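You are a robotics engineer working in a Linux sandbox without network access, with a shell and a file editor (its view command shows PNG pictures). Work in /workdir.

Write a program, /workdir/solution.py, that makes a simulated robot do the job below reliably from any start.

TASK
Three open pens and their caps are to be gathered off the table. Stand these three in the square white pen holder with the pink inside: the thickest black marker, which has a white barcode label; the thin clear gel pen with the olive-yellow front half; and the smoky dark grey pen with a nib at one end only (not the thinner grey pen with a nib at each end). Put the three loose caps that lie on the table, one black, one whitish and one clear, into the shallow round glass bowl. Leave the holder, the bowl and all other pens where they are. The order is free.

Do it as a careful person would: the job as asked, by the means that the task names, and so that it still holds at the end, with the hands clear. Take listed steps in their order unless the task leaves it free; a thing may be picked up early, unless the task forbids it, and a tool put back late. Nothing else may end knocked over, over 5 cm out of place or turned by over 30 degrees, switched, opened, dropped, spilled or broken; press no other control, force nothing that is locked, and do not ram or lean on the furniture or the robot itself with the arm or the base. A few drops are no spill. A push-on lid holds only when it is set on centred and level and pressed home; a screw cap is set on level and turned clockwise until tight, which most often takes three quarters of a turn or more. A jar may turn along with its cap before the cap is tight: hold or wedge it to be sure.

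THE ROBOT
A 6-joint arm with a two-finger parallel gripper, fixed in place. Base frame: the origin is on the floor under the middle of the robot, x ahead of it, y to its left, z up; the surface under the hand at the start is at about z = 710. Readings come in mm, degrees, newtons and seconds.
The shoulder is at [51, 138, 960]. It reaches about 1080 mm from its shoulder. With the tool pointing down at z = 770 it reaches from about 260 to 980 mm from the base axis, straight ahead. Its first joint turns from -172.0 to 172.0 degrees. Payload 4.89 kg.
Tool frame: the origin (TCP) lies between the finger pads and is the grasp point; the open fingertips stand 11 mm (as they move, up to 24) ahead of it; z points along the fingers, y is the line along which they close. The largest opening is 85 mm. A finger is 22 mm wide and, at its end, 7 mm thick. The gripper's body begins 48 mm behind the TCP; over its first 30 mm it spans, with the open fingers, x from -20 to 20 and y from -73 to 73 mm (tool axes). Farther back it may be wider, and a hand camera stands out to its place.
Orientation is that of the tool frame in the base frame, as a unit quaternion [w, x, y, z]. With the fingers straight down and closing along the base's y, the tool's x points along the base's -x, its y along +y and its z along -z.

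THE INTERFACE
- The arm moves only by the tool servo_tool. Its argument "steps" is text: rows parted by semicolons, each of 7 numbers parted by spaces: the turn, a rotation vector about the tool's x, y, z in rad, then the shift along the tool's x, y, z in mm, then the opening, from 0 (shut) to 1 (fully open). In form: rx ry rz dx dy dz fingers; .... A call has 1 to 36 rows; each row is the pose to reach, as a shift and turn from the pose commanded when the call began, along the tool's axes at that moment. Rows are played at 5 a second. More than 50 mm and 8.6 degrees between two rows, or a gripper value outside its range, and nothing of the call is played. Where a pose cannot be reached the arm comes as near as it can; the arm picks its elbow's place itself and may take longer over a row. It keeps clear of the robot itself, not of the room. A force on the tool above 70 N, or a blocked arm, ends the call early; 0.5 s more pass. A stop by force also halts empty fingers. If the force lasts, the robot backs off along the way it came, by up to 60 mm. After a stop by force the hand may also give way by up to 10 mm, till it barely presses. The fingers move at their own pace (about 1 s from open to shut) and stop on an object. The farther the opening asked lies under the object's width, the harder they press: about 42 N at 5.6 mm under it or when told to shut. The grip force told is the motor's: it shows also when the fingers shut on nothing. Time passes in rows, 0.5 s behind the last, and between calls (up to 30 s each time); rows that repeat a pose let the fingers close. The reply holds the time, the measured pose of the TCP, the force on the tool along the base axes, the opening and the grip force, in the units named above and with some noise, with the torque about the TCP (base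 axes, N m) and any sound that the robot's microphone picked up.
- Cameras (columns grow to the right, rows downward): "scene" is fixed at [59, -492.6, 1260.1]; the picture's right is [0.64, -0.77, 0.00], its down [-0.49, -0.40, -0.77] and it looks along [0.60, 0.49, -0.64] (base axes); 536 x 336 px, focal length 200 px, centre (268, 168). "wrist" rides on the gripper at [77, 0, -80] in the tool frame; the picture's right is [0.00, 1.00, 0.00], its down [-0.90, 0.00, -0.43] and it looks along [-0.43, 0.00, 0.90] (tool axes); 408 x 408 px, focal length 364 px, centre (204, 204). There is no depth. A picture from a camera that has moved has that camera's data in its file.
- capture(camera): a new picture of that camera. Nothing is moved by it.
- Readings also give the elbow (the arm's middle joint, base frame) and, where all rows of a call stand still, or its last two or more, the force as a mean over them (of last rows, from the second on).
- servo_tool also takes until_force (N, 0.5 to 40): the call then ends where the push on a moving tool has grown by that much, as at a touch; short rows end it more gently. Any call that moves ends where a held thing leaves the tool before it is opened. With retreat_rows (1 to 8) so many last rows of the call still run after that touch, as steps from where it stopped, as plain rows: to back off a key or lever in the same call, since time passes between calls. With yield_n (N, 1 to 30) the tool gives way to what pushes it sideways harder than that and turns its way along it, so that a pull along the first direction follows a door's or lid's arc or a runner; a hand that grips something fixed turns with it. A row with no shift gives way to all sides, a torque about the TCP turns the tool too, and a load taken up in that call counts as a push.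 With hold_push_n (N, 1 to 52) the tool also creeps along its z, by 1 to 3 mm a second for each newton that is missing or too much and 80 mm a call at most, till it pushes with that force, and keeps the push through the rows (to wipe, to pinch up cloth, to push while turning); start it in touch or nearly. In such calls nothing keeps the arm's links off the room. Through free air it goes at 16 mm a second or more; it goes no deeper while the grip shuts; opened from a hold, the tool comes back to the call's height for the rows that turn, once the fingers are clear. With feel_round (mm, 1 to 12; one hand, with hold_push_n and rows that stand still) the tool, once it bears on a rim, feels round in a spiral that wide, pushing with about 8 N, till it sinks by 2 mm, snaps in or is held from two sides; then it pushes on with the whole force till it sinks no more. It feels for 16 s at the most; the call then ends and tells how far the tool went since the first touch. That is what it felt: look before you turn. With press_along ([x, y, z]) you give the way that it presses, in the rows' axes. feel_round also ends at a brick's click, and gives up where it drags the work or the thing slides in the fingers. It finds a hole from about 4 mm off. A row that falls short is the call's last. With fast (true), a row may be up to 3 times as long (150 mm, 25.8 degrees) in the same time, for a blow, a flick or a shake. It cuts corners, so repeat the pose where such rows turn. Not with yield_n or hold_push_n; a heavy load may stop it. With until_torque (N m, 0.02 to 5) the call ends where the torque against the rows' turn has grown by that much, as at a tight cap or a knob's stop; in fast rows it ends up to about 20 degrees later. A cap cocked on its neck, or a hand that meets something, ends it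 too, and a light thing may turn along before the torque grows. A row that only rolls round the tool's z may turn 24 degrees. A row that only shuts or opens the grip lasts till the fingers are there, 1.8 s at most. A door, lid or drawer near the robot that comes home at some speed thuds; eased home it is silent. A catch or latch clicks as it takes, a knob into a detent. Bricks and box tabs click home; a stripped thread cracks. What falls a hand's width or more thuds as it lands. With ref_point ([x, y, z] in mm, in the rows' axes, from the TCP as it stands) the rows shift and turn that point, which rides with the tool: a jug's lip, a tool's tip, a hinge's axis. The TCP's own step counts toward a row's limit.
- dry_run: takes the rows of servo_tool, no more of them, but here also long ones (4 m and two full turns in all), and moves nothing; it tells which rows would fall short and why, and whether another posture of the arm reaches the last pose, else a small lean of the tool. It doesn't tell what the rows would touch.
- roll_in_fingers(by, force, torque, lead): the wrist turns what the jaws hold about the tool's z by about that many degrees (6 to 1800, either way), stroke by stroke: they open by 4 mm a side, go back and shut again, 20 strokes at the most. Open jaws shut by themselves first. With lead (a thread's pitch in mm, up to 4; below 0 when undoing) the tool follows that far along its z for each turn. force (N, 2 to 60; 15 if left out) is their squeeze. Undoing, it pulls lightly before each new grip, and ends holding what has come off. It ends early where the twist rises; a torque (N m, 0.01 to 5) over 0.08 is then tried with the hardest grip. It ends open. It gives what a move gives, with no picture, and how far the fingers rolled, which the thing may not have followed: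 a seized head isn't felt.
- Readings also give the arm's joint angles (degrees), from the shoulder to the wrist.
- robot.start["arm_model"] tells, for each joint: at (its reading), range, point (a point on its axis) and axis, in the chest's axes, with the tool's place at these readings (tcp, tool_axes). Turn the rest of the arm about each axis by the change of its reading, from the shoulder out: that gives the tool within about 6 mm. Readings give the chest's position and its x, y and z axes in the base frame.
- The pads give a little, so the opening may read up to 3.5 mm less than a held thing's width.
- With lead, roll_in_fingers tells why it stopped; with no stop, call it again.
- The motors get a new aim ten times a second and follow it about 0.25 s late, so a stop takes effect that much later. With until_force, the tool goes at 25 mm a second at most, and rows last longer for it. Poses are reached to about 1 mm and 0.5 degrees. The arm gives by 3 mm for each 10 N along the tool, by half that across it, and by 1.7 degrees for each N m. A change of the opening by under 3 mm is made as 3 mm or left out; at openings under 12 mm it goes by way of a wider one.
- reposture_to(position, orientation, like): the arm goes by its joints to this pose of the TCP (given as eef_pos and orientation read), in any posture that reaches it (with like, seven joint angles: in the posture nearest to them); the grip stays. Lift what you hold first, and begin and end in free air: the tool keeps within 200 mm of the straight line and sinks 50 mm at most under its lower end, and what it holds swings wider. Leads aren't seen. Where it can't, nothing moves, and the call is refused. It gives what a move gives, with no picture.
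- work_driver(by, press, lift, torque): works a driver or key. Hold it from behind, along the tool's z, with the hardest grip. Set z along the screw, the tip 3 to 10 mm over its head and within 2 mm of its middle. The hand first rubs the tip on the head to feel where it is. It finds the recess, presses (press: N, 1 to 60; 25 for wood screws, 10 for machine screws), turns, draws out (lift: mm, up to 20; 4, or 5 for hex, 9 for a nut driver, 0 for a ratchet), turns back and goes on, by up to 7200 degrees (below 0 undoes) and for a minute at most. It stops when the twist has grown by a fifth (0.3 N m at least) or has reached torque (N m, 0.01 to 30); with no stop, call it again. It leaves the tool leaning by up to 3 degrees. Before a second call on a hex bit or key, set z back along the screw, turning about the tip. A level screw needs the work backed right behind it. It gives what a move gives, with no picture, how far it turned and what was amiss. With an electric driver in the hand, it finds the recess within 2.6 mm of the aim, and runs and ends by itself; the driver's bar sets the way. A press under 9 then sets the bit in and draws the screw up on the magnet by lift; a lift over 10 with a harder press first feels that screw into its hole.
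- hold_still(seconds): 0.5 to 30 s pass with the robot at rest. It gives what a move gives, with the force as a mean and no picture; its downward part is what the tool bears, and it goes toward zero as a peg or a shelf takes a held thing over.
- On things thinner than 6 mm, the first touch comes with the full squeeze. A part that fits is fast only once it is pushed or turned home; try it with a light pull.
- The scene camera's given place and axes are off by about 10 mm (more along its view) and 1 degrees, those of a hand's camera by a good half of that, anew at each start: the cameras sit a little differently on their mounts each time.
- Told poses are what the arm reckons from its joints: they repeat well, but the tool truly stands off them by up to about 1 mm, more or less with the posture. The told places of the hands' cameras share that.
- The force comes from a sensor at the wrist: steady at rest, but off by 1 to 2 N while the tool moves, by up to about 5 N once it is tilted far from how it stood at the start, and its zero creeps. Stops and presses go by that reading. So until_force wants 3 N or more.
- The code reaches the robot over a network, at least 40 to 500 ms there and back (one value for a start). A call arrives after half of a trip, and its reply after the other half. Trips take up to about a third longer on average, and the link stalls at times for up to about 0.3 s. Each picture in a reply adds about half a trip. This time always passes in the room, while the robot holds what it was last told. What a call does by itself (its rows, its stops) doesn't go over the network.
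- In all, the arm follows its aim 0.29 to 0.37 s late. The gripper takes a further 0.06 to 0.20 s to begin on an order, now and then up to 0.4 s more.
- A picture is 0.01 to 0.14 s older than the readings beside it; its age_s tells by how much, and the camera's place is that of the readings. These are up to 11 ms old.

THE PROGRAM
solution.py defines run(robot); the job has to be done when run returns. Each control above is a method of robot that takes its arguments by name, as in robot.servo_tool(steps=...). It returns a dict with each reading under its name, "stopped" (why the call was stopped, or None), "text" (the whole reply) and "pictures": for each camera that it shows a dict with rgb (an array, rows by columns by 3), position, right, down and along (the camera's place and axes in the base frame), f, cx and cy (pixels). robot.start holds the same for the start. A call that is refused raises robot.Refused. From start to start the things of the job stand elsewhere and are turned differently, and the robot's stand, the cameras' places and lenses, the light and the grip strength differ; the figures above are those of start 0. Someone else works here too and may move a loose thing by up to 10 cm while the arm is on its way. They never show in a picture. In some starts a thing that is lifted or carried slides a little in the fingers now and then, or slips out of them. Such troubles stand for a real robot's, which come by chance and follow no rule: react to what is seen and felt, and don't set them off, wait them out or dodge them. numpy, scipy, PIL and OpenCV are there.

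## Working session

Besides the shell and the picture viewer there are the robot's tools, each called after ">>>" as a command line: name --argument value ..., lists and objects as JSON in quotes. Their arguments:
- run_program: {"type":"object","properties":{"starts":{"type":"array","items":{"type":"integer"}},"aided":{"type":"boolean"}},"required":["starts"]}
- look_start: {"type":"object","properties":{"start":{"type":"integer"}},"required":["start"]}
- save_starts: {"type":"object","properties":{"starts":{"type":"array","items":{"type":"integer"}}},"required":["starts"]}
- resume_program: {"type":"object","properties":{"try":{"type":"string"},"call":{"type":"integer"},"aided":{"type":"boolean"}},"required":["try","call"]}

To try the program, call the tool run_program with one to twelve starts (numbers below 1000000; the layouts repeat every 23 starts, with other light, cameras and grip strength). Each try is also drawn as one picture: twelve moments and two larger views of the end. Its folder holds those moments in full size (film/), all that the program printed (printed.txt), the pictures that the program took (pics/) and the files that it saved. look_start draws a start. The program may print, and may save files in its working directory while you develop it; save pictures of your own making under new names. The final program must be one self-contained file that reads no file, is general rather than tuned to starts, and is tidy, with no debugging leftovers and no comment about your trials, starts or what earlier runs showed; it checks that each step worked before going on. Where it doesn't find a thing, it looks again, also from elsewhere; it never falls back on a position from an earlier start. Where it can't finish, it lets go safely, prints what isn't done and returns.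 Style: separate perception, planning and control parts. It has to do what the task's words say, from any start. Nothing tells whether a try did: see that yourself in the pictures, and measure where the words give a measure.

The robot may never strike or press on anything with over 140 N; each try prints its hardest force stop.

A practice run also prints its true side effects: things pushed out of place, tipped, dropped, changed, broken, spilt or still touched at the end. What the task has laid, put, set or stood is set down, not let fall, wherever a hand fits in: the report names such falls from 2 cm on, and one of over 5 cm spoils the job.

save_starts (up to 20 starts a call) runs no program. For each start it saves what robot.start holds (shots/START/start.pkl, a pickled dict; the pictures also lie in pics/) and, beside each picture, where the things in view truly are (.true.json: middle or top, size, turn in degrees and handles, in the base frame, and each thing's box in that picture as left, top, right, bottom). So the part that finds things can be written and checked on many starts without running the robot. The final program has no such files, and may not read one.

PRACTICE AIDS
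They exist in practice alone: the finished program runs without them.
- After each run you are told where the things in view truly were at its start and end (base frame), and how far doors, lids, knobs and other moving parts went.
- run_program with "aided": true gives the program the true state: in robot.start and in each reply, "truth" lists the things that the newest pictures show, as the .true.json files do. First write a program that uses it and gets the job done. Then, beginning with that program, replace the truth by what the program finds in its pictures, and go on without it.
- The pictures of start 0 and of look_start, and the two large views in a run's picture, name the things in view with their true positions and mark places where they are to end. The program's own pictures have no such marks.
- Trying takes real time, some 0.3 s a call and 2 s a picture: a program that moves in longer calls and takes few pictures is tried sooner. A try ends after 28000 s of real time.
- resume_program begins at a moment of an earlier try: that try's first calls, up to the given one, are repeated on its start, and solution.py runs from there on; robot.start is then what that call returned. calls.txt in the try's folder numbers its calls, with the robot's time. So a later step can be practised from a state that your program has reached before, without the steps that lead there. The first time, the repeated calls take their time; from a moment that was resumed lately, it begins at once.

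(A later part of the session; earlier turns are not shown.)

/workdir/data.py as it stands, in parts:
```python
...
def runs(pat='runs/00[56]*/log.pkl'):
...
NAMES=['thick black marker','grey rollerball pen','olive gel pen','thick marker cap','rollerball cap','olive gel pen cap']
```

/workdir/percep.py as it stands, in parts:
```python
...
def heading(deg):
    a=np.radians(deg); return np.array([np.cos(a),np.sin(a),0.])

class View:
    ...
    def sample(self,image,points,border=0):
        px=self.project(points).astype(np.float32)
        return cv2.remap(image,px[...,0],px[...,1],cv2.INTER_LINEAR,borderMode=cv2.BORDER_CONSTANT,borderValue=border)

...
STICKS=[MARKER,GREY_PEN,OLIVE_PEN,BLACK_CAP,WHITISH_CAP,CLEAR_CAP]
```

View /workdir/v/a.png

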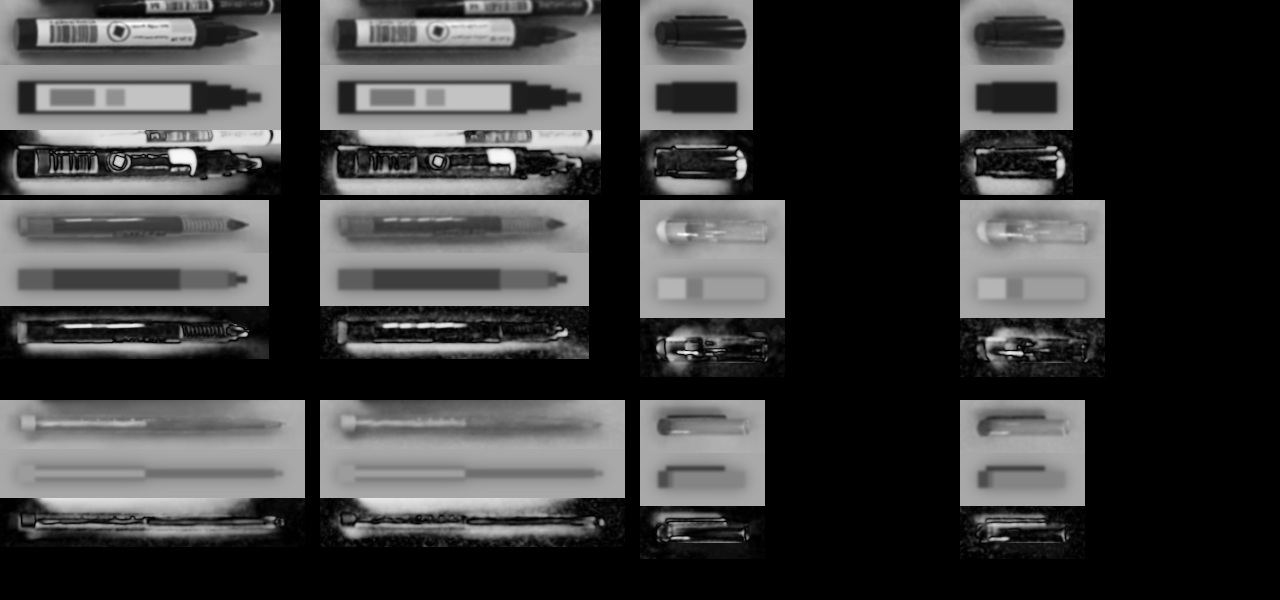

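```bash
cd /workdir && ls -la && cat percep.py
```

```text
total 39948
drwxr-xr-x  7 agent agent     4096 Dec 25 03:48 .
drwxr-xr-x 22 root  root      4096 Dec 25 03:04 ..
-rw-r--r--  1 agent agent 40581443 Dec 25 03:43 acc.pkl
-rw-r--r--  1 agent agent     5948 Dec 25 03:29 aided0.py
-rw-r--r--  1 agent agent     1514 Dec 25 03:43 ba.pkl
-rw-r--r--  1 agent agent     3673 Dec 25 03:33 ba.py
-rw-r--r--  1 agent agent      384 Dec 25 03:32 common.py
-rw-r--r--  1 agent agent      700 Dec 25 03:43 data.py
-rw-r--r--  1 agent agent     1100 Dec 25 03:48 dbg.py
-rw-r--r--  1 agent agent   220322 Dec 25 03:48 ev.pkl
-rw-r--r--  1 agent agent     2121 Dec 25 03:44 evalstick.py
-rw-r--r--  1 agent agent     1048 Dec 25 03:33 fing.py
-rw-r--r--  1 agent agent     1257 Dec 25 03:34 patches.py
-rw-r--r--  1 agent agent     9747 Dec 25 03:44 percep.py
drwxr-xr-x  2 agent agent     4096 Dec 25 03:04 pics
drwxr-xr-x 17 agent agent     4096 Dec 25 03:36 runs
-rw-r--r--  1 agent agent     4928 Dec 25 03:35 scatter.py
-rw-r--r--  1 agent agent      864 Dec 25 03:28 sheet.py
drwxr-xr-x 42 agent agent     4096 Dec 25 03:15 shots
-rw-r--r--  1 agent agent     4928 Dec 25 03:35 solution.py
drwxr-xr-x  3 agent agent     4096 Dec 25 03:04 start0
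drwxr-xr-x  2 agent agent     4096 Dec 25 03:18 v
import cv2
import numpy as np
from scipy.spatial.transform import Rotation

def heading(deg):
    a=np.radians(deg); return np.array([np.cos(a),np.sin(a),0.])

class View:
    def __init__(self,picture,fix,mount,gap,table_z=710.):
        axes=Rotation.from_matrix(np.column_stack([picture[k] for k in ('right','down','along')])).as_matrix()
        turn=Rotation.from_rotvec(fix[3:]).as_matrix()
        self.rgb=picture['rgb']; self.f=picture['f']; self.centre=np.array([picture['cx'],picture['cy']])-.5
        self.place=np.asarray(picture['position'])+axes@fix[:3]; self.axes=axes@turn
        self.tool_axes=axes@mount[1].T; self.tcp=picture['position']-self.tool_axes@mount[0]
        self.table_z=table_z
        self.open=self._unhidden(gap,2 if fix.any() else 14)
        self._contrast=None
    def project(self,points):
        local=(points-self.place)@self.axes
        return self.f*local[...,:2]/np.maximum(local[...,2:],1.)+self.centre
    def rays(self,pixels):
        xy=(np.asarray(pixels,float)-self.centre)/self.f
        return np.concatenate([xy,np.ones_like(xy[...,:1])],-1)@self.axes.T
    def cast(self,pixels,z):
        rays=self.rays(pixels)
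        return self.place+rays*(z-self.place[2])/np.minimum(rays[...,2:],-.05)
    def _unhidden(self,gap,margin):
        mask=np.ones(self.rgb.shape[:2],np.uint8)
        tip=np.sqrt(57.5**2-(gap/2-5.5)**2)-33
        for side in (-1,1):
            for thick,z0,z1,half in ((14,tip+margin,tip-45,11),(45,tip-32+margin,-50,18)):
                box=[(x,side*y,z) for x in (-half-margin,half+margin) for y in (gap/2-margin,gap/2+thick+margin) for z in (z0,z1)]
                px=self.project(self.tcp+np.array(box)@self.tool_axes.T)
                cv2.fillConvexPoly(mask,cv2.convexHull(np.round(px).astype(np.int32)),0)
        return mask
    @property
    def contrast(self):
        if self._contrast is None:
            rgb=self.rgb.astype(np.float32)
            mm=np.linalg.norm(self.cast(self.centre,self.table_z)-self.place)/self.f
            small=cv2.resize(rgb,None,fx=.25,fy=.25,interpolation=cv2.INTER_AREA)
            seen=cv2.resize(self.open,small.shape[1::-1],interpolation=cv2.INTER_NEAREST)>0
            lum=small.mean(2)
            bright=seen&(lum>=np.percentile(lum[seen],40))
            ratio=small/np.median(small[bright],0)
            bare=seen&(ratio.mean(2)>.62)&(np.ptp(ratio,axis=2)<.12*ratio.mean(2))
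            w=bare.astype(np.float32)[...,None].repeat(3,2)
            sig=20/mm/4
            fill=(cv2.GaussianBlur(small*w,(0,0),sig)+1e-3*np.median(small[bright],0))/(cv2.GaussianBlur(w,(0,0),sig)+1e-3)
            filled=np.where(bare[...,None],small,fill).astype(np.uint8)
            bg=cv2.medianBlur(filled,2*int(round(22/mm/4))+1).astype(np.float32)
            bg=cv2.resize(cv2.GaussianBlur(bg,(0,0),1.5),rgb.shape[1::-1],interpolation=cv2.INTER_LINEAR)
            r,g,b=np.moveaxis(rgb/np.maximum(bg,8),2,0)
            self._contrast=np.dstack([(r+g+b)/3,(r+g)/2-b,r-g]).astype(np.float32)
        return self._contrast
    def sample(self,image,points,border=0):
        px=self.project(points).astype(np.float32)
        return cv2.remap(image,px[...,0],px[...,1],cv2.INTER_LINEAR,borderMode=cv2.BORDER_CONSTANT,borderValue=border)

from dataclasses import dataclass
from functools import lru_cache

@dataclass(frozen=True)
class Stick:
    name: str
    length: float
    width: float
    slack: float
    looks: tuple

# band: from, to (along the axis), left, right (across), brightness, yellowness
MARKER_BODY=((33,45,-6,6,.17,0),(-61,33,-8,8,.18,0),(45,53,-4,4,.17,0),(53,60,-2,2,.25,0))
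MARKER=Stick('black marker',122,16,.22,(
    MARKER_BODY+((-52,25,-6.5,6.5,1.15,-.02),(-45,-23,-4,4,.7,-.02),(-17,-8,-4,4,.85,-.01)),
    MARKER_BODY+((-52,25,0,7.5,1.,-.02),),
    MARKER_BODY+((-52,25,-7.5,0,1.,-.02),),
    MARKER_BODY))
GREY_PEN=Stick('grey pen',116,10,.14,(((-41,23,-5,5,.37,-.04),(-58,-41,-5,5,.55,-.085),(23,47,-4.7,4.7,.6,-.09),(47,51,-3.5,3.5,.45,-.04),(51,56,-1.5,1.5,.3,0)),))
OLIVE_PEN=Stick('olive gel pen',134,8,.14,(((-4,61,-2,2,.65,.32),(61,65,-1,1,.7,.15),(-59,-4,-3.5,3.5,.72,0),(-59,-4,-1.5,1.5,.95,.01),(-67,-59,-4,4,.92,.04)),))
BLACK_CAP=Stick('black cap',38,16,.2,(((-12,20,-7.5,7.5,.17,0),(-20,-12,-6.5,6.5,.2,0)),))
WHITISH_CAP=Stick('whitish cap',54,13,.12,(((-27,-13,-5.3,5.3,1.07,-.07),(-13,27,-6.5,6.5,.82,-.01),(-5,26,-5,5,.93,-.018),(-13,-5,-4.5,4.5,.74,-.015)),))
CLEAR_BODY=((-15,21,-4.3,4.3,.78,.05),(-22,-17,-4.3,4.3,.45,.02),(-17,-15,-4.3,4.3,.62,.04))
CLEAR_CAP=Stick('clear cap',44,10,.12,(CLEAR_BODY+((-18,11,-6.5,-4.5,.35,0),),CLEAR_BODY+((-18,11,4.5,6.5,.35,0),),CLEAR_BODY+((-18,11,-1.5,1.5,.25,0),)))

@dataclass
class Sighting:
    centre: np.ndarray
    angle: float
    score: float

class Template:
    GRID=.5
    def __init__(self,stick,bands,blur,stride):
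        along=np.arange(-stick.length/2-9,stick.length/2+9.1,self.GRID)
        across=np.arange(-stick.width/2-8,stick.width/2+8.1,self.GRID)
        s,u=np.meshgrid(along,across,indexing='ij')
        colour=np.zeros(s.shape+(3,),np.float32); body=np.zeros(s.shape,np.float32)
        for s0,s1,u0,u1,light,yellow in bands:
            inside=(s>=s0)&(s<=s1)&(u>u0-.1)&(u<u1+.1)
            colour[inside]=(light,yellow,.17*max(yellow-.05,0)); body[inside]=1
        shade=1-.4*cv2.GaussianBlur(body,(0,0),4/self.GRID)
        colour[...,0]+=(1-body)*shade
        colour=cv2.GaussianBlur(colour,(0,0),blur/self.GRID); body=cv2.GaussianBlur(body,(0,0),blur/self.GRID)
        pick=tuple(slice(((n-1)%k)//2,None,k) for n,k in zip(s.shape,[int(x/self.GRID) for x in stride]))
        self.s,self.u=s[pick].ravel().astype('f4'),u[pick].ravel().astype('f4')
        self.colour=colour[pick].reshape(-1,3)
        self.ceiling=np.where(body[pick].ravel()<.15,self.colour[:,0]+.04,9).astype('f4')
        chroma=.03+.3*np.abs(self.colour[:,1])
        self.slack=np.column_stack([np.full_like(chroma,stick.slack),chroma,chroma]).astype('f4')
        self.blank=self.misfit(np.tile(np.float32([1,0,0]),(len(self.s),1))).sum()
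    def misfit(self,seen):
        seen[...,0]=np.minimum(seen[...,0],self.ceiling)
        d=(seen-self.colour)/self.slack
        d=np.einsum('...i,...i',d,d)
        return d/(d+2)
    def scores(self,chart,poses):
        out=[]
        for part in np.array_split(np.float32(poses),1+len(poses)*len(self.s)//500000):
            x,y,a=part.T[:,:,None]
            cos,sin=np.cos(np.radians(a)),np.sin(np.radians(a))
            out.append(1-self.misfit(chart.at(x+cos*self.s-sin*self.u,y+sin*self.s+cos*self.u)).sum(1)/self.blank)
        return np.concatenate(out)

class Chart:
    def __init__(self,view,z,centre,reach,pitch,blur):
        self.pitch=pitch; self.origin=np.asarray(centre[:2])-reach
        steps=np.arange(0,2*reach,pitch)
        x,y=np.meshgrid(self.origin[0]+steps,self.origin[1]+steps,indexing='ij')
        self.points=np.dstack([x,y,np.full_like(x,z)])
        self.seen=view.sample(view.open,self.points)>0
        image=view.sample(view.contrast,self.points); image[~self.seen]=(1,0,0)
        self.image=cv2.GaussianBlur(image,(0,0),blur/pitch)
    def at(self,x,y):
        return cv2.remap(self.image,np.float32((y-self.origin[1])/self.pitch),np.float32((x-self.origin[0])/self.pitch),cv2.INTER_LINEAR,borderValue=(1,0,0))

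def climb(score,start,steps,rounds=14):
    """Pattern search"""
    moves=np.array(np.meshgrid(*[(0,-1,1)]*len(start))).reshape(len(start),-1).T
    best,steps=np.array(start,float),np.array(steps,float)
    for _ in range(rounds):
        values=score(best+moves*steps); k=np.argmax(values)
        best=best+moves[k]*steps
        if k==0: steps=steps/2
    return best,float(values[k])

def find_sticks(view,stick,centre,reach,count=3,floor=0):
    z=view.table_z+floor+stick.width/2-.3
    pixel=np.linalg.norm(view.place-(*centre[:2],z))/view.f
    rough=Chart(view,z,centre,reach,1.25,1.3)
    fine=Chart(view,z,centre,reach,max(.5,.8*pixel),.5)
    s0,s1,_,_,light,yellow=stick.looks[0][0]
    grid=np.s_[::2,::2]
    off=np.linalg.norm((rough.image-(light,yellow,0))/(stick.slack*1.5,.03+.4*abs(yellow),.04+.3*abs(yellow)),axis=2)
    blank=np.linalg.norm((np.array([1,0,0])-(light,yellow,0))/(stick.slack*1.5,.03+.4*abs(yellow),1))
    off=off[grid].ravel(); order=np.argsort(off)[:2500]; order=order[off[order]<min(1.6,.7*blank)]
    if not len(order): return []
    seeds=rough.points[grid].reshape(-1,3)[order,:2]
    turn=4 if stick.length>80 else 10
    angles=np.arange(0,360,turn)
    arms=(s0+s1)/2*np.column_stack([np.cos(np.radians(angles)),np.sin(np.radians(angles))])
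    poses=np.column_stack([(seeds[:,None]-arms).reshape(-1,2),np.tile(angles,len(seeds))])
    found=[]
    for bands in stick.looks:
        sparse=Template(stick,bands,np.hypot(1.3,pixel),(stick.length/10+1,stick.width/4+1.5))
        keep=poses[np.argsort(-sparse.scores(rough,poses))[:3000]]
        values=Template(stick,bands,np.hypot(1.3,pixel),(3,2)).scores(rough,keep)
        dense=Template(stick,bands,np.hypot(.5,pixel),(1.5,.5 if pixel<.8 else 1))
        for _ in range(count+2):
            if values.max()<0: break
            start=keep[np.argmax(values)]
            values[(np.hypot(*(keep[:,:2]-start[:2]).T)<8)&(np.cos(np.radians(keep[:,2]-start[2]))>.9)]=-9
            pose,value=climb(lambda p:dense.scores(fine,p),start,(1,1,turn/3))
            found.append(Sighting(np.array([*pose[:2],z]),pose[2],value))
    return distinct(found,12)[:count]

def distinct(found,apart):
    kept=[]
    for s in sorted(found,key=lambda s:-s.score):
        if all(np.linalg.norm(s.centre-k.centre)>apart for k in kept): kept.append(s)
    return kept
STICKS=[MARKER,GREY_PEN,OLIVE_PEN,BLACK_CAP,WHITISH_CAP,CLEAR_CAP]
```

```bash
cd /workdir && cat aided0.py && cat ba.py && cat data.py && cat common.py && cat sheet.py
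```

```text
import numpy as np, pickle, time
from scipy.spatial.transform import Rotation as Rot

CAM=np.array([77,0,-80.])
def pose(r):
    w,x,y,z=r['orientation']
    return np.array(r['eef_pos'],float), Rot.from_quat([x,y,z,w]).as_matrix()
DOWN=np.diag([-1.,1,-1])
def ori(a):
    return Rot.from_euler('ZXY',[a[0],a[2],-a[1]],degrees=True).as_matrix()@DOWN
def unit(a): return np.array([np.cos(np.radians(a)),np.sin(np.radians(a)),0])
class Arm:
    def __init__(s,robot):
        s.robot=robot; s.r=robot.start; s.gap=85.; s.ang=np.zeros(3); s.log=[]; s.T={}
        s.truth(s.r)
    def truth(s,r):
        for t in r.get('truth',[]): s.T[t['name']]=t
    def move(s,p,ang,gap=None,step=35,settle=2,ref=(0,0,0),**kw):
        if gap is not None: s.gap=gap
        ref=np.array(ref,float); ang=np.array(ang,float)
        p0,R0=pose(s.r); q0=p0+R0@ref; p=np.array(p,float)
        err=Rot.from_matrix(ori(s.ang).T@R0).as_rotvec()
        n=int(max(1,np.ceil((np.linalg.norm(p-q0)+np.linalg.norm(ref)*np.radians(np.abs(ang-s.ang).sum()))/step),np.ceil(np.abs(ang-s.ang).sum()/7.5)))
        P=[]
        for k in range(1,n+1+settle):
            t=min(k,n)/n; R=ori(s.ang+t*(ang-s.ang))@Rot.from_rotvec(err*(1-t)).as_matrix()
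            P.append((q0+t*(p-q0)-R@ref,R))
        for i in range(0,len(P),36):
            rows=[np.r_[Rot.from_matrix(R0.T@R).as_rotvec(),R0.T@(q-p0),s.gap/85] for q,R in P[i:i+36]]
            s.r=s.robot.servo_tool(steps='; '.join(' '.join('%.5f'%v for v in r) for r in rows),**kw)
            p0,R0=P[i:i+36][-1]
            if s.r['stopped']: break
        s.ang=ang
        p1,R1=pose(s.r)
        print('move',np.round(p,1),ang.round(0),'err',(p1+R1@ref-p).round(1),np.degrees(Rot.from_matrix(R1.T@ori(ang)).magnitude()).round(2),s.r['stopped'],'t',s.r['time_s'],'gap',s.r['finger_gap'],s.r['gripper_force'],s.r['ft_force'],s.r.get('joint angles'))
        return s.r
    def grip(s,gap):
        s.gap=gap
        s.r=s.robot.servo_tool(steps='0 0 0 0 0 0 %.4f; 0 0 0 0 0 0 %.4f'%(gap/85,gap/85))
        print('grip',gap,s.r['finger_gap'],s.r['gripper_force'],s.r['ft_force'],s.r['stopped'],s.r['time_s'])
    def look(s,tag,cam='wrist'):
        r=s.robot.capture(camera=cam); s.truth(r); s.log.append((tag,r)); return r
    def view(s,c,dist,yaw,pitch,gap=85):
        s.move(c,(yaw,pitch,0),gap,ref=CAM+dist*np.array([-.431,0,.902]))
def j1(p):
    return np.degrees(np.arctan2(p[1],p[0]-60)-np.arcsin(133/np.hypot(p[0]-60,p[1])))
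def wrap(a): return (a+180)%360-180
def run(robot):
    a=Arm(robot)
    try: job(a)
    finally: pickle.dump(a.log,open('log.pkl','wb'))
def job(a):
    T=a.T
    for x,y in [(700,50),(800,-300),(700,-550),(400,-550),(450,-250)]:
        a.view((x,y,710),480,np.degrees(np.arctan2(y,x)),-10); a.look('survey')
    B=25.
    for name,L,W,slot in [('grey rollerball pen',116,10,(8,13)),('olive gel pen',134,7.5,(8,-13)),('thick black marker',122,16,(0,0))]:
        t=T[name]; c=np.array(t['centre']); d=unit(t['yaw']+90)
        g=c-d*(L/2-8); g[2]=710
        yaw=j1(g)+np.clip(wrap(t['yaw']+270-j1(g)),-174,174)
        corner=np.array([-11,0,24.2])
        a.move(g+[0,0,130],(yaw,-B,0),85,ref=corner)
        a.move(g+[0,0,60],(yaw,-B,0),85,ref=corner); a.look('pre '+name)
        a.move(g+[0,0,22],(yaw,-B,0),W+4,ref=corner,settle=5)
        a.move(g+[0,0,22],(yaw,-B,0),ref=corner)
        a.move(g+[0,0,-3],(yaw,-B,0),ref=corner,step=2,until_force=3)
        p,R=pose(a.r); g=p+R@corner
        a.move(g+[0,0,.8],(yaw,-B,0),ref=corner); a.look('down '+name)
        a.grip(0)
        p,R=pose(a.r)
        nib=R.T@(c+d*L/2-p); ax=R.T@d
        a.move(g+[0,0,130],(yaw,-B,0),ref=corner,step=20); a.look('held '+name); print(T[name])
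        h=T['pen holder']; hc=np.array(h['centre']); az=np.degrees(np.arctan2(hc[1],hc[0]))
        hy=az+(h['yaw']-az+45)%90-45
        f=unit(hy); l=unit(hy+90)
        a.move(g+[0,0,130],(hy,-B,0),ref=corner)
        s=hc+f*slot[0]+l*slot[1]; s[2]=710
        roll=-np.sign(slot[1])*4
        ang=(hy,90-B-6,roll)
        a.move(s-f*60+[0,0,130],ang,ref=nib); a.look('near '+name); print(T[name])
        a.move(s+[0,0,120],ang,ref=nib); a.look('over '+name); a.look('over '+name,'scene')
        a.move(s+[0,0,30],ang,ref=nib,step=5,until_force=3)
        a.move(s+[0,0,-3],ang,ref=nib,step=2,until_force=3); a.look('in '+name); print(T[name])
        a.grip(W+8)
        p,R=pose(a.r)
        a.move(p-R[:,2]*40+[0,0,20],ang,step=10); a.look('out '+name); print(T[name])
        a.move(p-R[:,2]*60+[0,0,100],ang)
        a.view(hc+[0,0,50],230,az,5); a.look('after '+name); print(T[name],T['pen holder'])
    for name,L,W,slot in [('thick marker cap',38,17,(-22,-13)),('rollerball cap',54,14,(0,15)),('olive gel pen cap',44,11,(22,-13))]:
        t=T.get(name) or dict(centre=np.array(T['thick marker cap']['centre'])*0+m0+[108,-48,0],yaw=81)
        if name=='thick marker cap': m0=np.array(t['centre'])
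        g=np.array(t['centre'],float); g[2]=710
        yaw=j1(g)+(t['yaw']+90-j1(g)+90)%180-90
        tip=np.array([0,0,24.2])
        a.move(g+[0,0,130],(yaw,0,0),85,ref=tip)
        a.view(g,190,yaw,0); a.look('pre '+name)
        a.move(g+[0,0,22],(yaw,0,0),W+7,ref=tip,settle=5)
        a.move(g+[0,0,-3],(yaw,0,0),ref=tip,step=2,until_force=3)
        p,R=pose(a.r); g=p+R@tip
        a.move(g+[0,0,.8],(yaw,0,0),ref=tip); a.look('down '+name)
        a.grip(0)
        a.move(g+[0,0,70],(yaw,0,0),ref=tip,step=20); a.look('held '+name)
        b=np.array(T['frosted glass bowl']['centre']); b[2]=710; az=np.degrees(np.arctan2(b[1],b[0]))
        a.move(b+unit(az)*30+[0,0,100],(az,0,0),ref=tip); a.look('near '+name)
        s=b+unit(az)*slot[0]+unit(az+90)*slot[1]
        a.move(s+[0,0,50],(az,0,0),ref=tip)
        a.move(s+[0,0,-3],(az,0,0),ref=tip,step=3,until_force=3); a.look('in '+name)
        a.grip(W+6)
        a.move(s+[0,0,70],(az,0,0),ref=tip,step=15)
        a.view(b+[0,0,20],230,az,0); a.look('after '+name)
from common import *
from scipy.optimize import least_squares
def ortho(p,C,R,c,half,res,z):
    n=int(2*half/res); g=(np.arange(n)-(n-1)/2)*res
    X,Y=np.meshgrid(c[0]+g,c[1]+g,indexing='ij')
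    q=(np.dstack([X,Y,0*X+z])-C)@R
    u=p['f']*q[...,0]/q[...,2]+p['cx']-.5; v=p['f']*q[...,1]/q[...,2]+p['cy']-.5
    im=cv2.remap(p['rgb'],u.astype('f4'),v.astype('f4'),cv2.INTER_CUBIC)
    ok=(u>3)&(u<404)&(v>3)&(v<404)&~((v>250)&((u<110)|(u>298)))
    return im,ok,u,v
def calib(pics,c,verbose=True):
    x=np.zeros(6)
    def cam(p,x):
        R=camR(p); return p['position']+R@x[:3],R@Rot.from_rotvec(x[3:]/100).as_matrix()
    for it,rad in enumerate((60,10)):
        O=[ortho(p,*cam(p,x),c,110,.5,718) for p in pics]
        G=[cv2.GaussianBlur(cv2.cvtColor(o[0],cv2.COLOR_RGB2GRAY).astype('f4'),(0,0),1.) for o in O]
        obs=[];P=[];H=12
        for a in range(len(pics)):
            pts=cv2.goodFeaturesToTrack(G[a],40,.05,12,mask=cv2.erode(O[a][1].astype('u1'),np.ones((27,27)),borderValue=0),blockSize=7)
            for j,i in pts.reshape(-1,2).astype(int):
                T=G[a][i-H:i+H+1,j-H:j+H+1]; tr=[(a,O[a][2][i,j],O[a][3][i,j])]
                if T.min()>.6*np.median(G[a]): continue
                for b in range(len(pics)):
                    if b==a: continue
                    i0,j0=max(0,i-H-rad),max(0,j-H-rad)
                    S=cv2.matchTemplate(G[b][i0:i+H+rad+1,j0:j+H+rad+1],T,cv2.TM_CCOEFF_NORMED)
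                    k,l=np.unravel_index(S.argmax(),S.shape)
                    if S[k,l]<.88 or k in(0,S.shape[0]-1) or l in(0,S.shape[1]-1): continue
                    dk=.5*(S[k+1,l]-S[k-1,l])/(2*S[k,l]-S[k+1,l]-S[k-1,l]); dl=.5*(S[k,l+1]-S[k,l-1])/(2*S[k,l]-S[k,l+1]-S[k,l-1])
                    ii,jj=i0+k+H+dk,j0+l+H+dl
                    if not O[b][1][int(ii),int(jj)]: continue
                    tr.append((b,)+tuple(cv2.getRectSubPix(m.astype('f4'),(1,1),(float(jj),float(ii)))[0,0] for m in O[b][2:]))
                if len(tr)>=3:
                    obs+=[(len(P),)+t for t in tr]; P.append(0)
        obs=np.array(obs); k=obs[:,0].astype(int); b=obs[:,1].astype(int)
        d0=np.c_[(obs[:,2:]+.5-204)/364,np.ones(len(obs))]; d0/=np.linalg.norm(d0,axis=1)[:,None]
        w=np.ones(len(obs))
        def res(x,full=False):
            cs=[cam(p,x) for p in pics]; C=np.array([c[0] for c in cs])[b]; d=np.einsum('nij,nj->ni',np.array([c[1] for c in cs])[b],d0)
            M=np.eye(3)-d[:,:,None]*d[:,None,:]
            A=np.zeros((len(P),3,3)); B=np.zeros((len(P),3)); np.add.at(A,k,M); np.add.at(B,k,np.einsum('nij,nj->ni',M,C))
            X=np.linalg.solve(A,B[...,None])[...,0]
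            r=np.einsum('nij,nj->ni',M,X[k]-C)/np.linalg.norm(X[k]-C,axis=1)[:,None]*364
            if full: return X,r
            return np.r_[r.ravel(),x[:3]/20,x[3:]/3]
        s=least_squares(res,x,loss='cauchy',f_scale=1. if it==0 else .5); x=s.x
        X,r=res(x,True)
    if verbose: print(len(P),'x',x.round(2),'med res',np.median(np.linalg.norm(r,axis=1)).round(2),'z',np.percentile(X[:,2],[10,50,90]).round(1))
    return x
if __name__=='__main__':
    out={}
    for s in range(40):
        d=load(f'shots/{s}/start.pkl'); p,R=pose(d); c=d['pictures']['wrist']
        print((R.T@(c['position']-p)).round(0),end='')
    print()
    for f in sorted(glob.glob('runs/005*/log.pkl')):
        L=load(f); T={t['name']:t for _,r in L for t in r['truth']}
        pics=[r['pictures']['wrist'] for t,r in L if t=='pens']+[[r['pictures']['wrist'] for t,r in L if t=='survey'][-1]]
        print(f,end=' '); out[f]=calib(pics,np.array(T['thick black marker']['centre'])+[0,-10,0])
    pickle.dump(out,open('ba.pkl','wb'))
from common import *
import ba as BA, os
def runs(pat='runs/00[56]*/log.pkl'):
    cal=load('ba.pkl')
    for f in sorted(glob.glob(pat)):
        L=load(f); d=L[0][1]
        if f not in cal:
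            m=[t for t in d['truth'] if t['name']=='thick black marker'][0]
            cal[f]=BA.calib([r['pictures']['wrist'] for t,r in L if t=='pens'],np.array(m['centre'])+[0,-10,0]); pickle.dump(cal,open('ba.pkl','wb'))
        x=cal[f].copy(); x[3:]/=100
        p,R=pose(d); c=d['pictures']['wrist']
        mount=(R.T@(c['position']-p),R.T@camR(c))
        yield f,L,x,mount
NAMES=['thick black marker','grey rollerball pen','olive gel pen','thick marker cap','rollerball cap','olive gel pen cap']
import numpy as np,pickle,glob,cv2
from scipy.spatial.transform import Rotation as Rot
from sheet import sheet
def load(p): return pickle.load(open(p,'rb'))
def pose(r):
    w,x,y,z=r['orientation']
    return np.array(r['eef_pos'],float), Rot.from_quat([x,y,z,w]).as_matrix()
def camR(p):
    R=np.array([p['right'],p['down'],p['along']]).T
    return Rot.from_matrix(R).as_matrix()
import cv2,numpy as np,pickle,sys
def sheet(ims,out,cols=4,size=400,labels=None):
    L=[]
    for i,im in enumerate(ims):
        s=size/max(im.shape[:2]); im=cv2.resize(im,None,fx=s,fy=s,interpolation=cv2.INTER_CUBIC if s>1 else cv2.INTER_AREA)
        if im.ndim==2: im=np.dstack([im]*3)
        c=np.zeros((size,size,3),np.uint8); c[:im.shape[0],:im.shape[1]]=im[:size,:size]
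        if labels: cv2.putText(c,str(labels[i]),(3,14),0,.45,(255,255,0),1)
        L.append(c)
    while len(L)%cols: L.append(L[0]*0)
    cv2.imwrite(out,np.vstack([np.hstack(L[i:i+cols]) for i in range(0,len(L),cols)])[:,:,::-1])
if __name__=='__main__':
    log=pickle.load(open(sys.argv[1],'rb'))[int(sys.argv[2]):int(sys.argv[3])]
    sheet([list(r['pictures'].values())[0]['rgb'] for t,r in log],'v/a.png',cols=int(sys.argv[4]),size=int(sys.argv[5]),labels=[t for t,r in log])
```

```bash
cd /workdir && cat evalstick.py dbg.py scatter.py; ls runs; ls runs/006_start3 | head; nproc
```

```text
from data import *
from percep import *
import sys,time
from multiprocessing import Pool
cv2.setNumThreads(1)
which=[int(c) for c in sys.argv[1]]
def one(a):
    f,L,x,mount=a; out=[]
    i0=[i for i,(t,r) in enumerate(L) if t=='survey'][0]
    T={t['name']:t for _,r in L[i0:] for t in r['truth']}
    for i,(tag,r) in enumerate(L):
        if i<i0 or tag=='closed': continue
        v=View(r['pictures']['wrist'],x,mount,85)
        c=v.cast(v.centre-(0,15),715); dist=np.linalg.norm(c-v.place)
        for k in which:
            st,n=STICKS[k],NAMES[k]; t=T[n]; t0=time.time()
            F=find_sticks(v,st,c,dist*.72)
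            d=heading(t['yaw']+90); P=np.array(t['centre'])+np.linspace(-1,1,9)[:,None,None]*d*(st.length/2+5)
            vis=v.sample(v.open,P).min()>0
            tr=[s for s in F if np.linalg.norm((s.centre-t['centre'])[:2])<8]
            fa=[s for s in F if np.linalg.norm((s.centre-t['centre'])[:2])>30]
            e=None
            if tr: 
                dd=heading(tr[0].angle); e=((tr[0].centre-t['centre'])@dd,(tr[0].centre-t['centre'])@heading(tr[0].angle+90),(tr[0].angle-t['yaw'])%180-90)
            out.append(dict(f=f,i=i,k=k,far=tag=='survey',vis=vis,true=tr[0].score if tr else -1,e=e,false=fa[0].score if fa else -1,fc=fa[0].centre if fa else None,fang=fa[0].angle if fa else 0,tc=np.array(t['centre']),tang=tr[0].angle if tr else t['yaw']+90,t=time.time()-t0))
    return out
if __name__=='__main__':
    R=list(runs()); 
    with Pool(2) as p: O=sum(p.map(one,R,1),[])
    pickle.dump(O,open('ev.pkl','wb'))
    np.set_printoptions(linewidth=200,precision=2,suppress=True)
    for k in which:
        for far in (True,False):
            o=[x for x in O if x['k']==k and x['far']==far]
            tv=np.sort([x['true'] for x in o if x['vis']]); fv=np.sort([x['false'] for x in o])[::-1]
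            E=np.array([x['e'] for x in o if x['vis'] and x['e']])
            print(NAMES[k],'far' if far else 'near',len(tv),'true low',tv[:5],'med %.2f'%np.median(tv),'false top',fv[:4],'err',np.median(E,0),np.percentile(np.abs(E),90,axis=0),'t %.2f'%np.mean([x['t'] for x in o]))
from data import *
from percep import *
R=list(runs())
rows=[]
for k in range(6):
  row=[]
  for ri in (0,3):
    f,L,x,mount=R[ri]; T={t['name']:t for _,r in L for t in r['truth']}
    st=STICKS[k]; t=T[NAMES[k]]
    r=[r for g,r in L if g==('pens' if k<3 else 'caps' if k<5 else 'cap')][0]
    v=View(r['pictures']['wrist'],x,mount,85)
    ch=Chart(v,710+st.width/2,t['centre'],100,.5,.5)
    tp=Template(st,st.looks[0],.75,(.5,.5))
    p,val=climb(lambda p:tp.scores(ch,p),(*t['centre'][:2],t['yaw']+90),(1,1,1))
    print(st.name,(p-(*t['centre'][:2],t['yaw']+90)).round(2),round(val,2),tp.blank/len(tp.s))
    a=np.radians(p[2]); seen=ch.at((p[0]+np.cos(a)*tp.s-np.sin(a)*tp.u)[None],(p[1]+np.sin(a)*tp.s+np.cos(a)*tp.u)[None])[0]
    n=len(np.unique(tp.u)); sh=lambda z:z.reshape(-1,n).T
    im=np.vstack([sh(seen[:,0])*170,sh(tp.colour[:,0])*170,sh(tp.misfit(seen.copy()))*255])
    c=np.zeros((200,320)); c[:im.shape[0],:im.shape[1]]=im; row.append(c)
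  rows.append(np.hstack(row))
im=np.hstack([np.vstack(rows[:3]),np.vstack(rows[3:])])
cv2.imwrite('v/a.png',np.clip(im,0,255).astype('u1'))
import numpy as np, pickle, time
from scipy.spatial.transform import Rotation as Rot

CAM=np.array([77,0,-80.])
def pose(r):
    w,x,y,z=r['orientation']
    return np.array(r['eef_pos'],float), Rot.from_quat([x,y,z,w]).as_matrix()
DOWN=np.diag([-1.,1,-1])
def ori(a):
    return Rot.from_euler('ZXY',[a[0],a[2],-a[1]],degrees=True).as_matrix()@DOWN
def unit(a): return np.array([np.cos(np.radians(a)),np.sin(np.radians(a)),0])
class Arm:
    def __init__(s,robot):
        s.robot=robot; s.r=robot.start; s.gap=85.; s.ang=np.zeros(3); s.log=[]; s.T={}
        s.truth(s.r)
    def truth(s,r):
        for t in r.get('truth',[]): s.T[t['name']]=t
    def move(s,p,ang,gap=None,step=35,settle=2,ref=(0,0,0),**kw):
        if gap is not None: s.gap=gap
        ref=np.array(ref,float); ang=np.array(ang,float)
        p0,R0=pose(s.r); q0=p0+R0@ref; p=np.array(p,float)
        err=Rot.from_matrix(ori(s.ang).T@R0).as_rotvec()
        n=int(max(1,np.ceil((np.linalg.norm(p-q0)+np.linalg.norm(ref)*np.radians(np.abs(ang-s.ang).sum()))/step),np.ceil(np.abs(ang-s.ang).sum()/7.5)))
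        P=[]
        for k in range(1,n+1+settle):
            t=min(k,n)/n; R=ori(s.ang+t*(ang-s.ang))@Rot.from_rotvec(err*(1-t)).as_matrix()
            P.append((q0+t*(p-q0)-R@ref,R))
        for i in range(0,len(P),36):
            rows=[np.r_[Rot.from_matrix(R0.T@R).as_rotvec(),R0.T@(q-p0),s.gap/85] for q,R in P[i:i+36]]
            s.r=s.robot.servo_tool(steps='; '.join(' '.join('%.5f'%v for v in r) for r in rows),**kw)
            p0,R0=P[i:i+36][-1]
            if s.r['stopped']: break
        s.ang=ang
        p1,R1=pose(s.r)
        if 0: print('move',np.round(p,1),ang.round(0),'err',(p1+R1@ref-p).round(1),np.degrees(Rot.from_matrix(R1.T@ori(ang)).magnitude()).round(2),s.r['stopped'],'t',s.r['time_s'],'gap',s.r['finger_gap'],s.r['gripper_force'],s.r['ft_force'],s.r.get('joint angles'))
        return s.r
    def grip(s,gap):
        s.gap=gap
        s.r=s.robot.servo_tool(steps='0 0 0 0 0 0 %.4f; 0 0 0 0 0 0 %.4f'%(gap/85,gap/85))
        if 0: print('grip',gap,s.r['finger_gap'],s.r['gripper_force'],s.r['ft_force'],s.r['stopped'],s.r['time_s'])
    def look(s,tag,cam='wrist'):
        r=s.robot.capture(camera=cam); s.truth(r); s.log.append((tag,r)); return r
    def view(s,c,dist,yaw,pitch,gap=85):
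        s.move(c,(yaw,pitch,0),gap,ref=CAM+dist*np.array([-.431,0,.902]))
def j1(p):
    return np.degrees(np.arctan2(p[1],p[0]-60)-np.arcsin(133/np.hypot(p[0]-60,p[1])))
def wrap(a): return (a+180)%360-180
def run(robot):
    a=Arm(robot)
    try: job(a)
    finally: pickle.dump(a.log,open('log.pkl','wb'))

def survey(a):
    for x,y in [(620,120),(850,-80),(750,-430),(450,-620),(380,-330),(520,-150)]:
        a.view((x,y,710),480,np.degrees(np.arctan2(y,x)),-10); a.look('survey')
def job(a):
    T=a.T; rb=a.robot
    rng=np.random.default_rng(int(abs(rb.start['eef_pos'][0]*100+rb.start['eef_pos'][1]*1000)))
    a.log.append(('start',rb.start))
    m=np.array(T['thick black marker']['centre'])
    c=m+[0,10,-8]
    for y,p in ((-10,0),(70,10),(-100,-10)): a.view(c,230,y,p); a.look('pens')
    a.view(c,200,-183,-25); a.look('pens')
    a.view(m+[60,-320,0],350,-20,0); a.look('x')
    tip=np.array([0,0,24.2])
    H=np.array(T['pen holder']['centre']); Bw=np.array(T['frosted glass bowl']['centre'])
    used=[(m+[20,-40,0],140),(m+[-20,-180,0],150),(H,130),(Bw,140),(m+[273,290,0],270),(m+[-62,337,0],130),(m+[300,-100,0],100),(m+[0,-290,0],80),(m+[118,-339,0],70)]
    items=[('thick black marker',122,16,-50,3),('grey rollerball pen',116,10,0,1),('olive gel pen',134,8,0,1),('thick marker cap',38,17,0,1),('rollerball cap',54,14,0,1),('olive gel pen cap',44,11,0,1)]
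    for name,L,W,off,hz in items:
        t=T[name]; g=np.array(t['centre'],float)+unit(t['yaw']+90)*off; g[2]=710
        yaw=j1(g)+(t['yaw']+90-j1(g)+90)%180-90
        a.move(g+[0,0,130],(yaw,0,0),W+(4 if off else 8),ref=tip)
        a.move(g+[0,0,22],(yaw,0,0),ref=tip)
        a.move(g+[0,0,hz+.5],(yaw,0,0),ref=tip,step=4)
        a.grip(0)
        a.move(g+[0,0,130],(yaw,0,0),ref=tip)
        for k in range(3000):
            q=m+[rng.uniform(-240,260),rng.uniform(-560,230),0]; q[2]=710
            if 380<np.hypot(q[0],q[1])<900 and all(np.hypot(*(q-u)[:2])>r*(1-k/4000) for u,r in used): break
        used.append((q,110))
        ang=(j1(q)+rng.uniform(-150,150),rng.uniform(-30,0) if off else rng.uniform(-25,25),rng.choice([-1,1])*rng.uniform(25,50))
        a.move(q+[0,0,130],(ang[0],0,0),ref=tip)
        a.move(q+[0,0,rng.uniform(55,90)],ang,ref=tip)
        a.grip(40)
        a.move(q+[0,0,130],(ang[0],0,0),ref=tip)
        a.view(q,300,j1(q)+10,0); a.look('dropped '+name)
    survey(a)
    for name,*_ in items:
        q=np.array(T[name]['centre'],float)
        if q[2]<700: continue
        a.view(q,210,j1(q)+rng.uniform(-100,100),rng.uniform(-25,0)); a.look('close '+name)
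    a.move((500,-200,1050),(0,0,0),85)
003_start0
004_start0
005_start1
005_start11
005_start14
005_start16
005_start2
005_start5
005_start8
005_start9
006_start12
006_start17
006_start22
006_start3
006_start6
calls.txt
film
film.png
log.pkl
pics
printed.txt
solution.py
2
```

View /workdir/start0/pics/000_wrist.png

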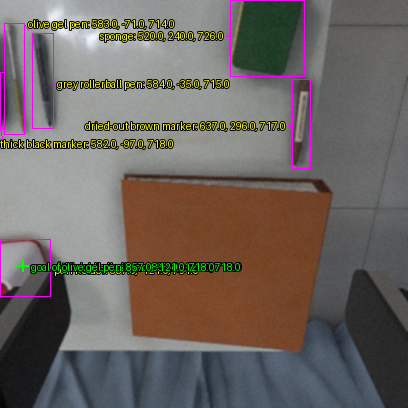

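View /workdir/start0/pics/000_scene.png

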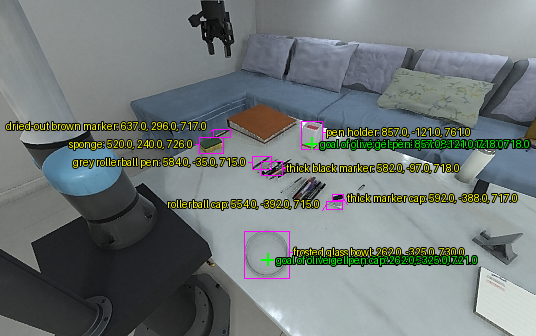

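```bash
cd /workdir && cat > p2.py <<'EOF'
from data import *
from percep import *
import sys
R=list(runs())
k=int(sys.argv[1]); st=STICKS[k]; rows=[]
for f,L,x,mount in R:
    i0=[i for i,(t,r) in enumerate(L) if t=='survey'][0]
    T={t['name']:t for _,r in L[i0:] for t in r['truth']}; t=T[NAMES[k]]
    row=[]
    for tag,r in L[i0:]:
        if tag in('survey','closed'): continue
        v=View(r['pictures']['wrist'],x,mount,85)
        d=heading(t['yaw']+90); n=heading(t['yaw']+180)
        s=np.arange(-st.length/2-12,st.length/2+12,.5 if k<3 else .3); u=np.arange(-18,18,.5 if k<3 else .3)
        P=np.array(t['centre'])+s[None,:,None]*d+u[:,None,None]*n
        if v.sample(v.open,P).mean()<.95: continue
        row.append(v.sample(v.rgb,P))
    row=row[:4]
    if not row: continue
    while len(row)<4: row.append(row[0]*0)
    rows.append(np.hstack(row))
cv2.imwrite('v/a.png',np.vstack(rows)[:,:,::-1])
EOF
python3 p2.py 0
```

```text
(no output)
```

View /workdir/v/a.png

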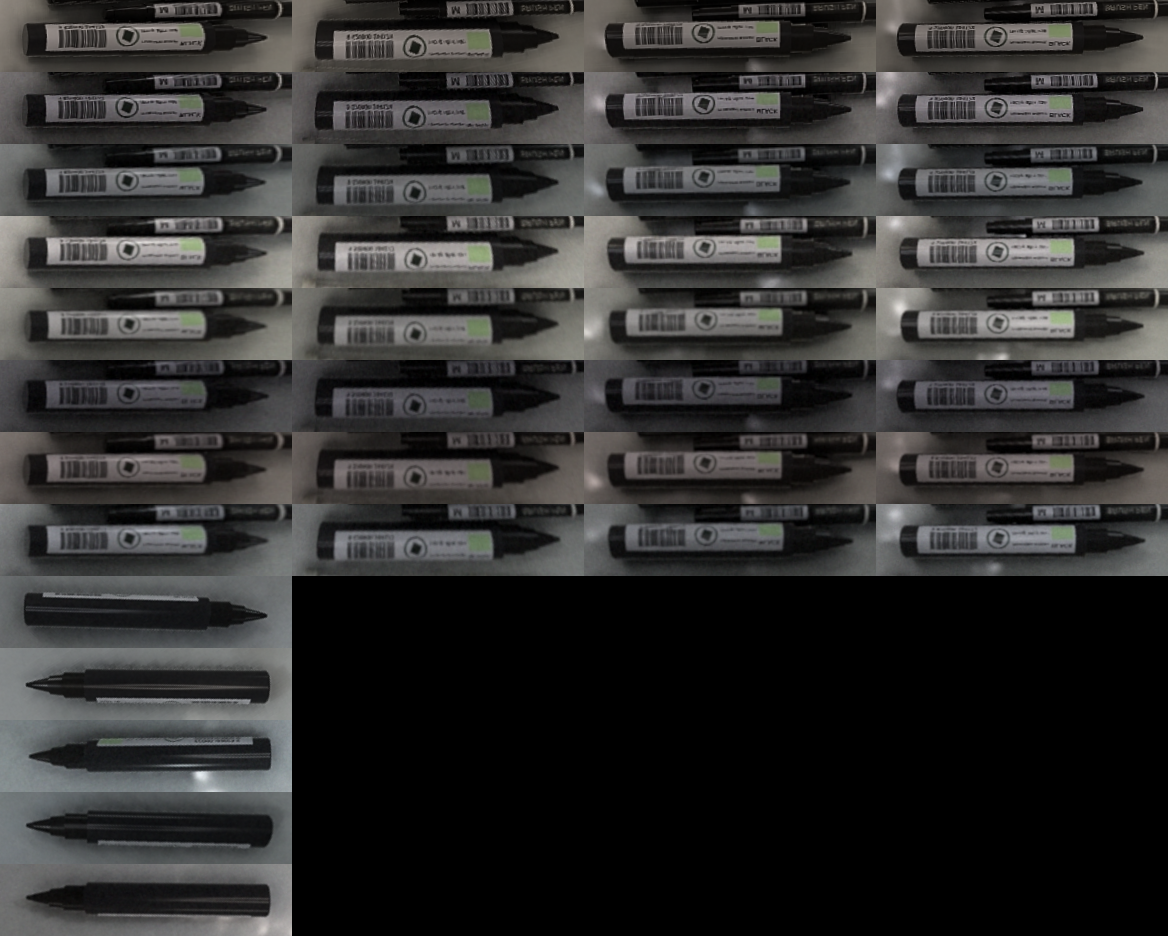

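```bash
cd /workdir && for k in 1 2 3 4 5; do python3 p2.py $k; cp v/a.png v/k$k.png; done; python3 -c "
import cv2,numpy as np
a=[cv2.imread(f'v/k{k}.png') for k in (1,2)]
w=min(x.shape[1] for x in a)
cv2.imwrite('v/a.png',np.clip(np.hstack([x[:,:x.shape[1]//2] for x in a])*1.4,0,255).astype('u1'))
a=[cv2.imread(f'v/k{k}.png') for k in (3,4,5)]
h=max(x.shape[0] for x in a)
a=[np.vstack([x,np.zeros((h-x.shape[0],x.shape[1],3),'u1')])[:,:x.shape[1]//2] for x in a]
cv2.imwrite('v/b.png',np.clip(np.hstack(a)*1.4,0,255).astype('u1'))
"
```

```text
(no output)
```

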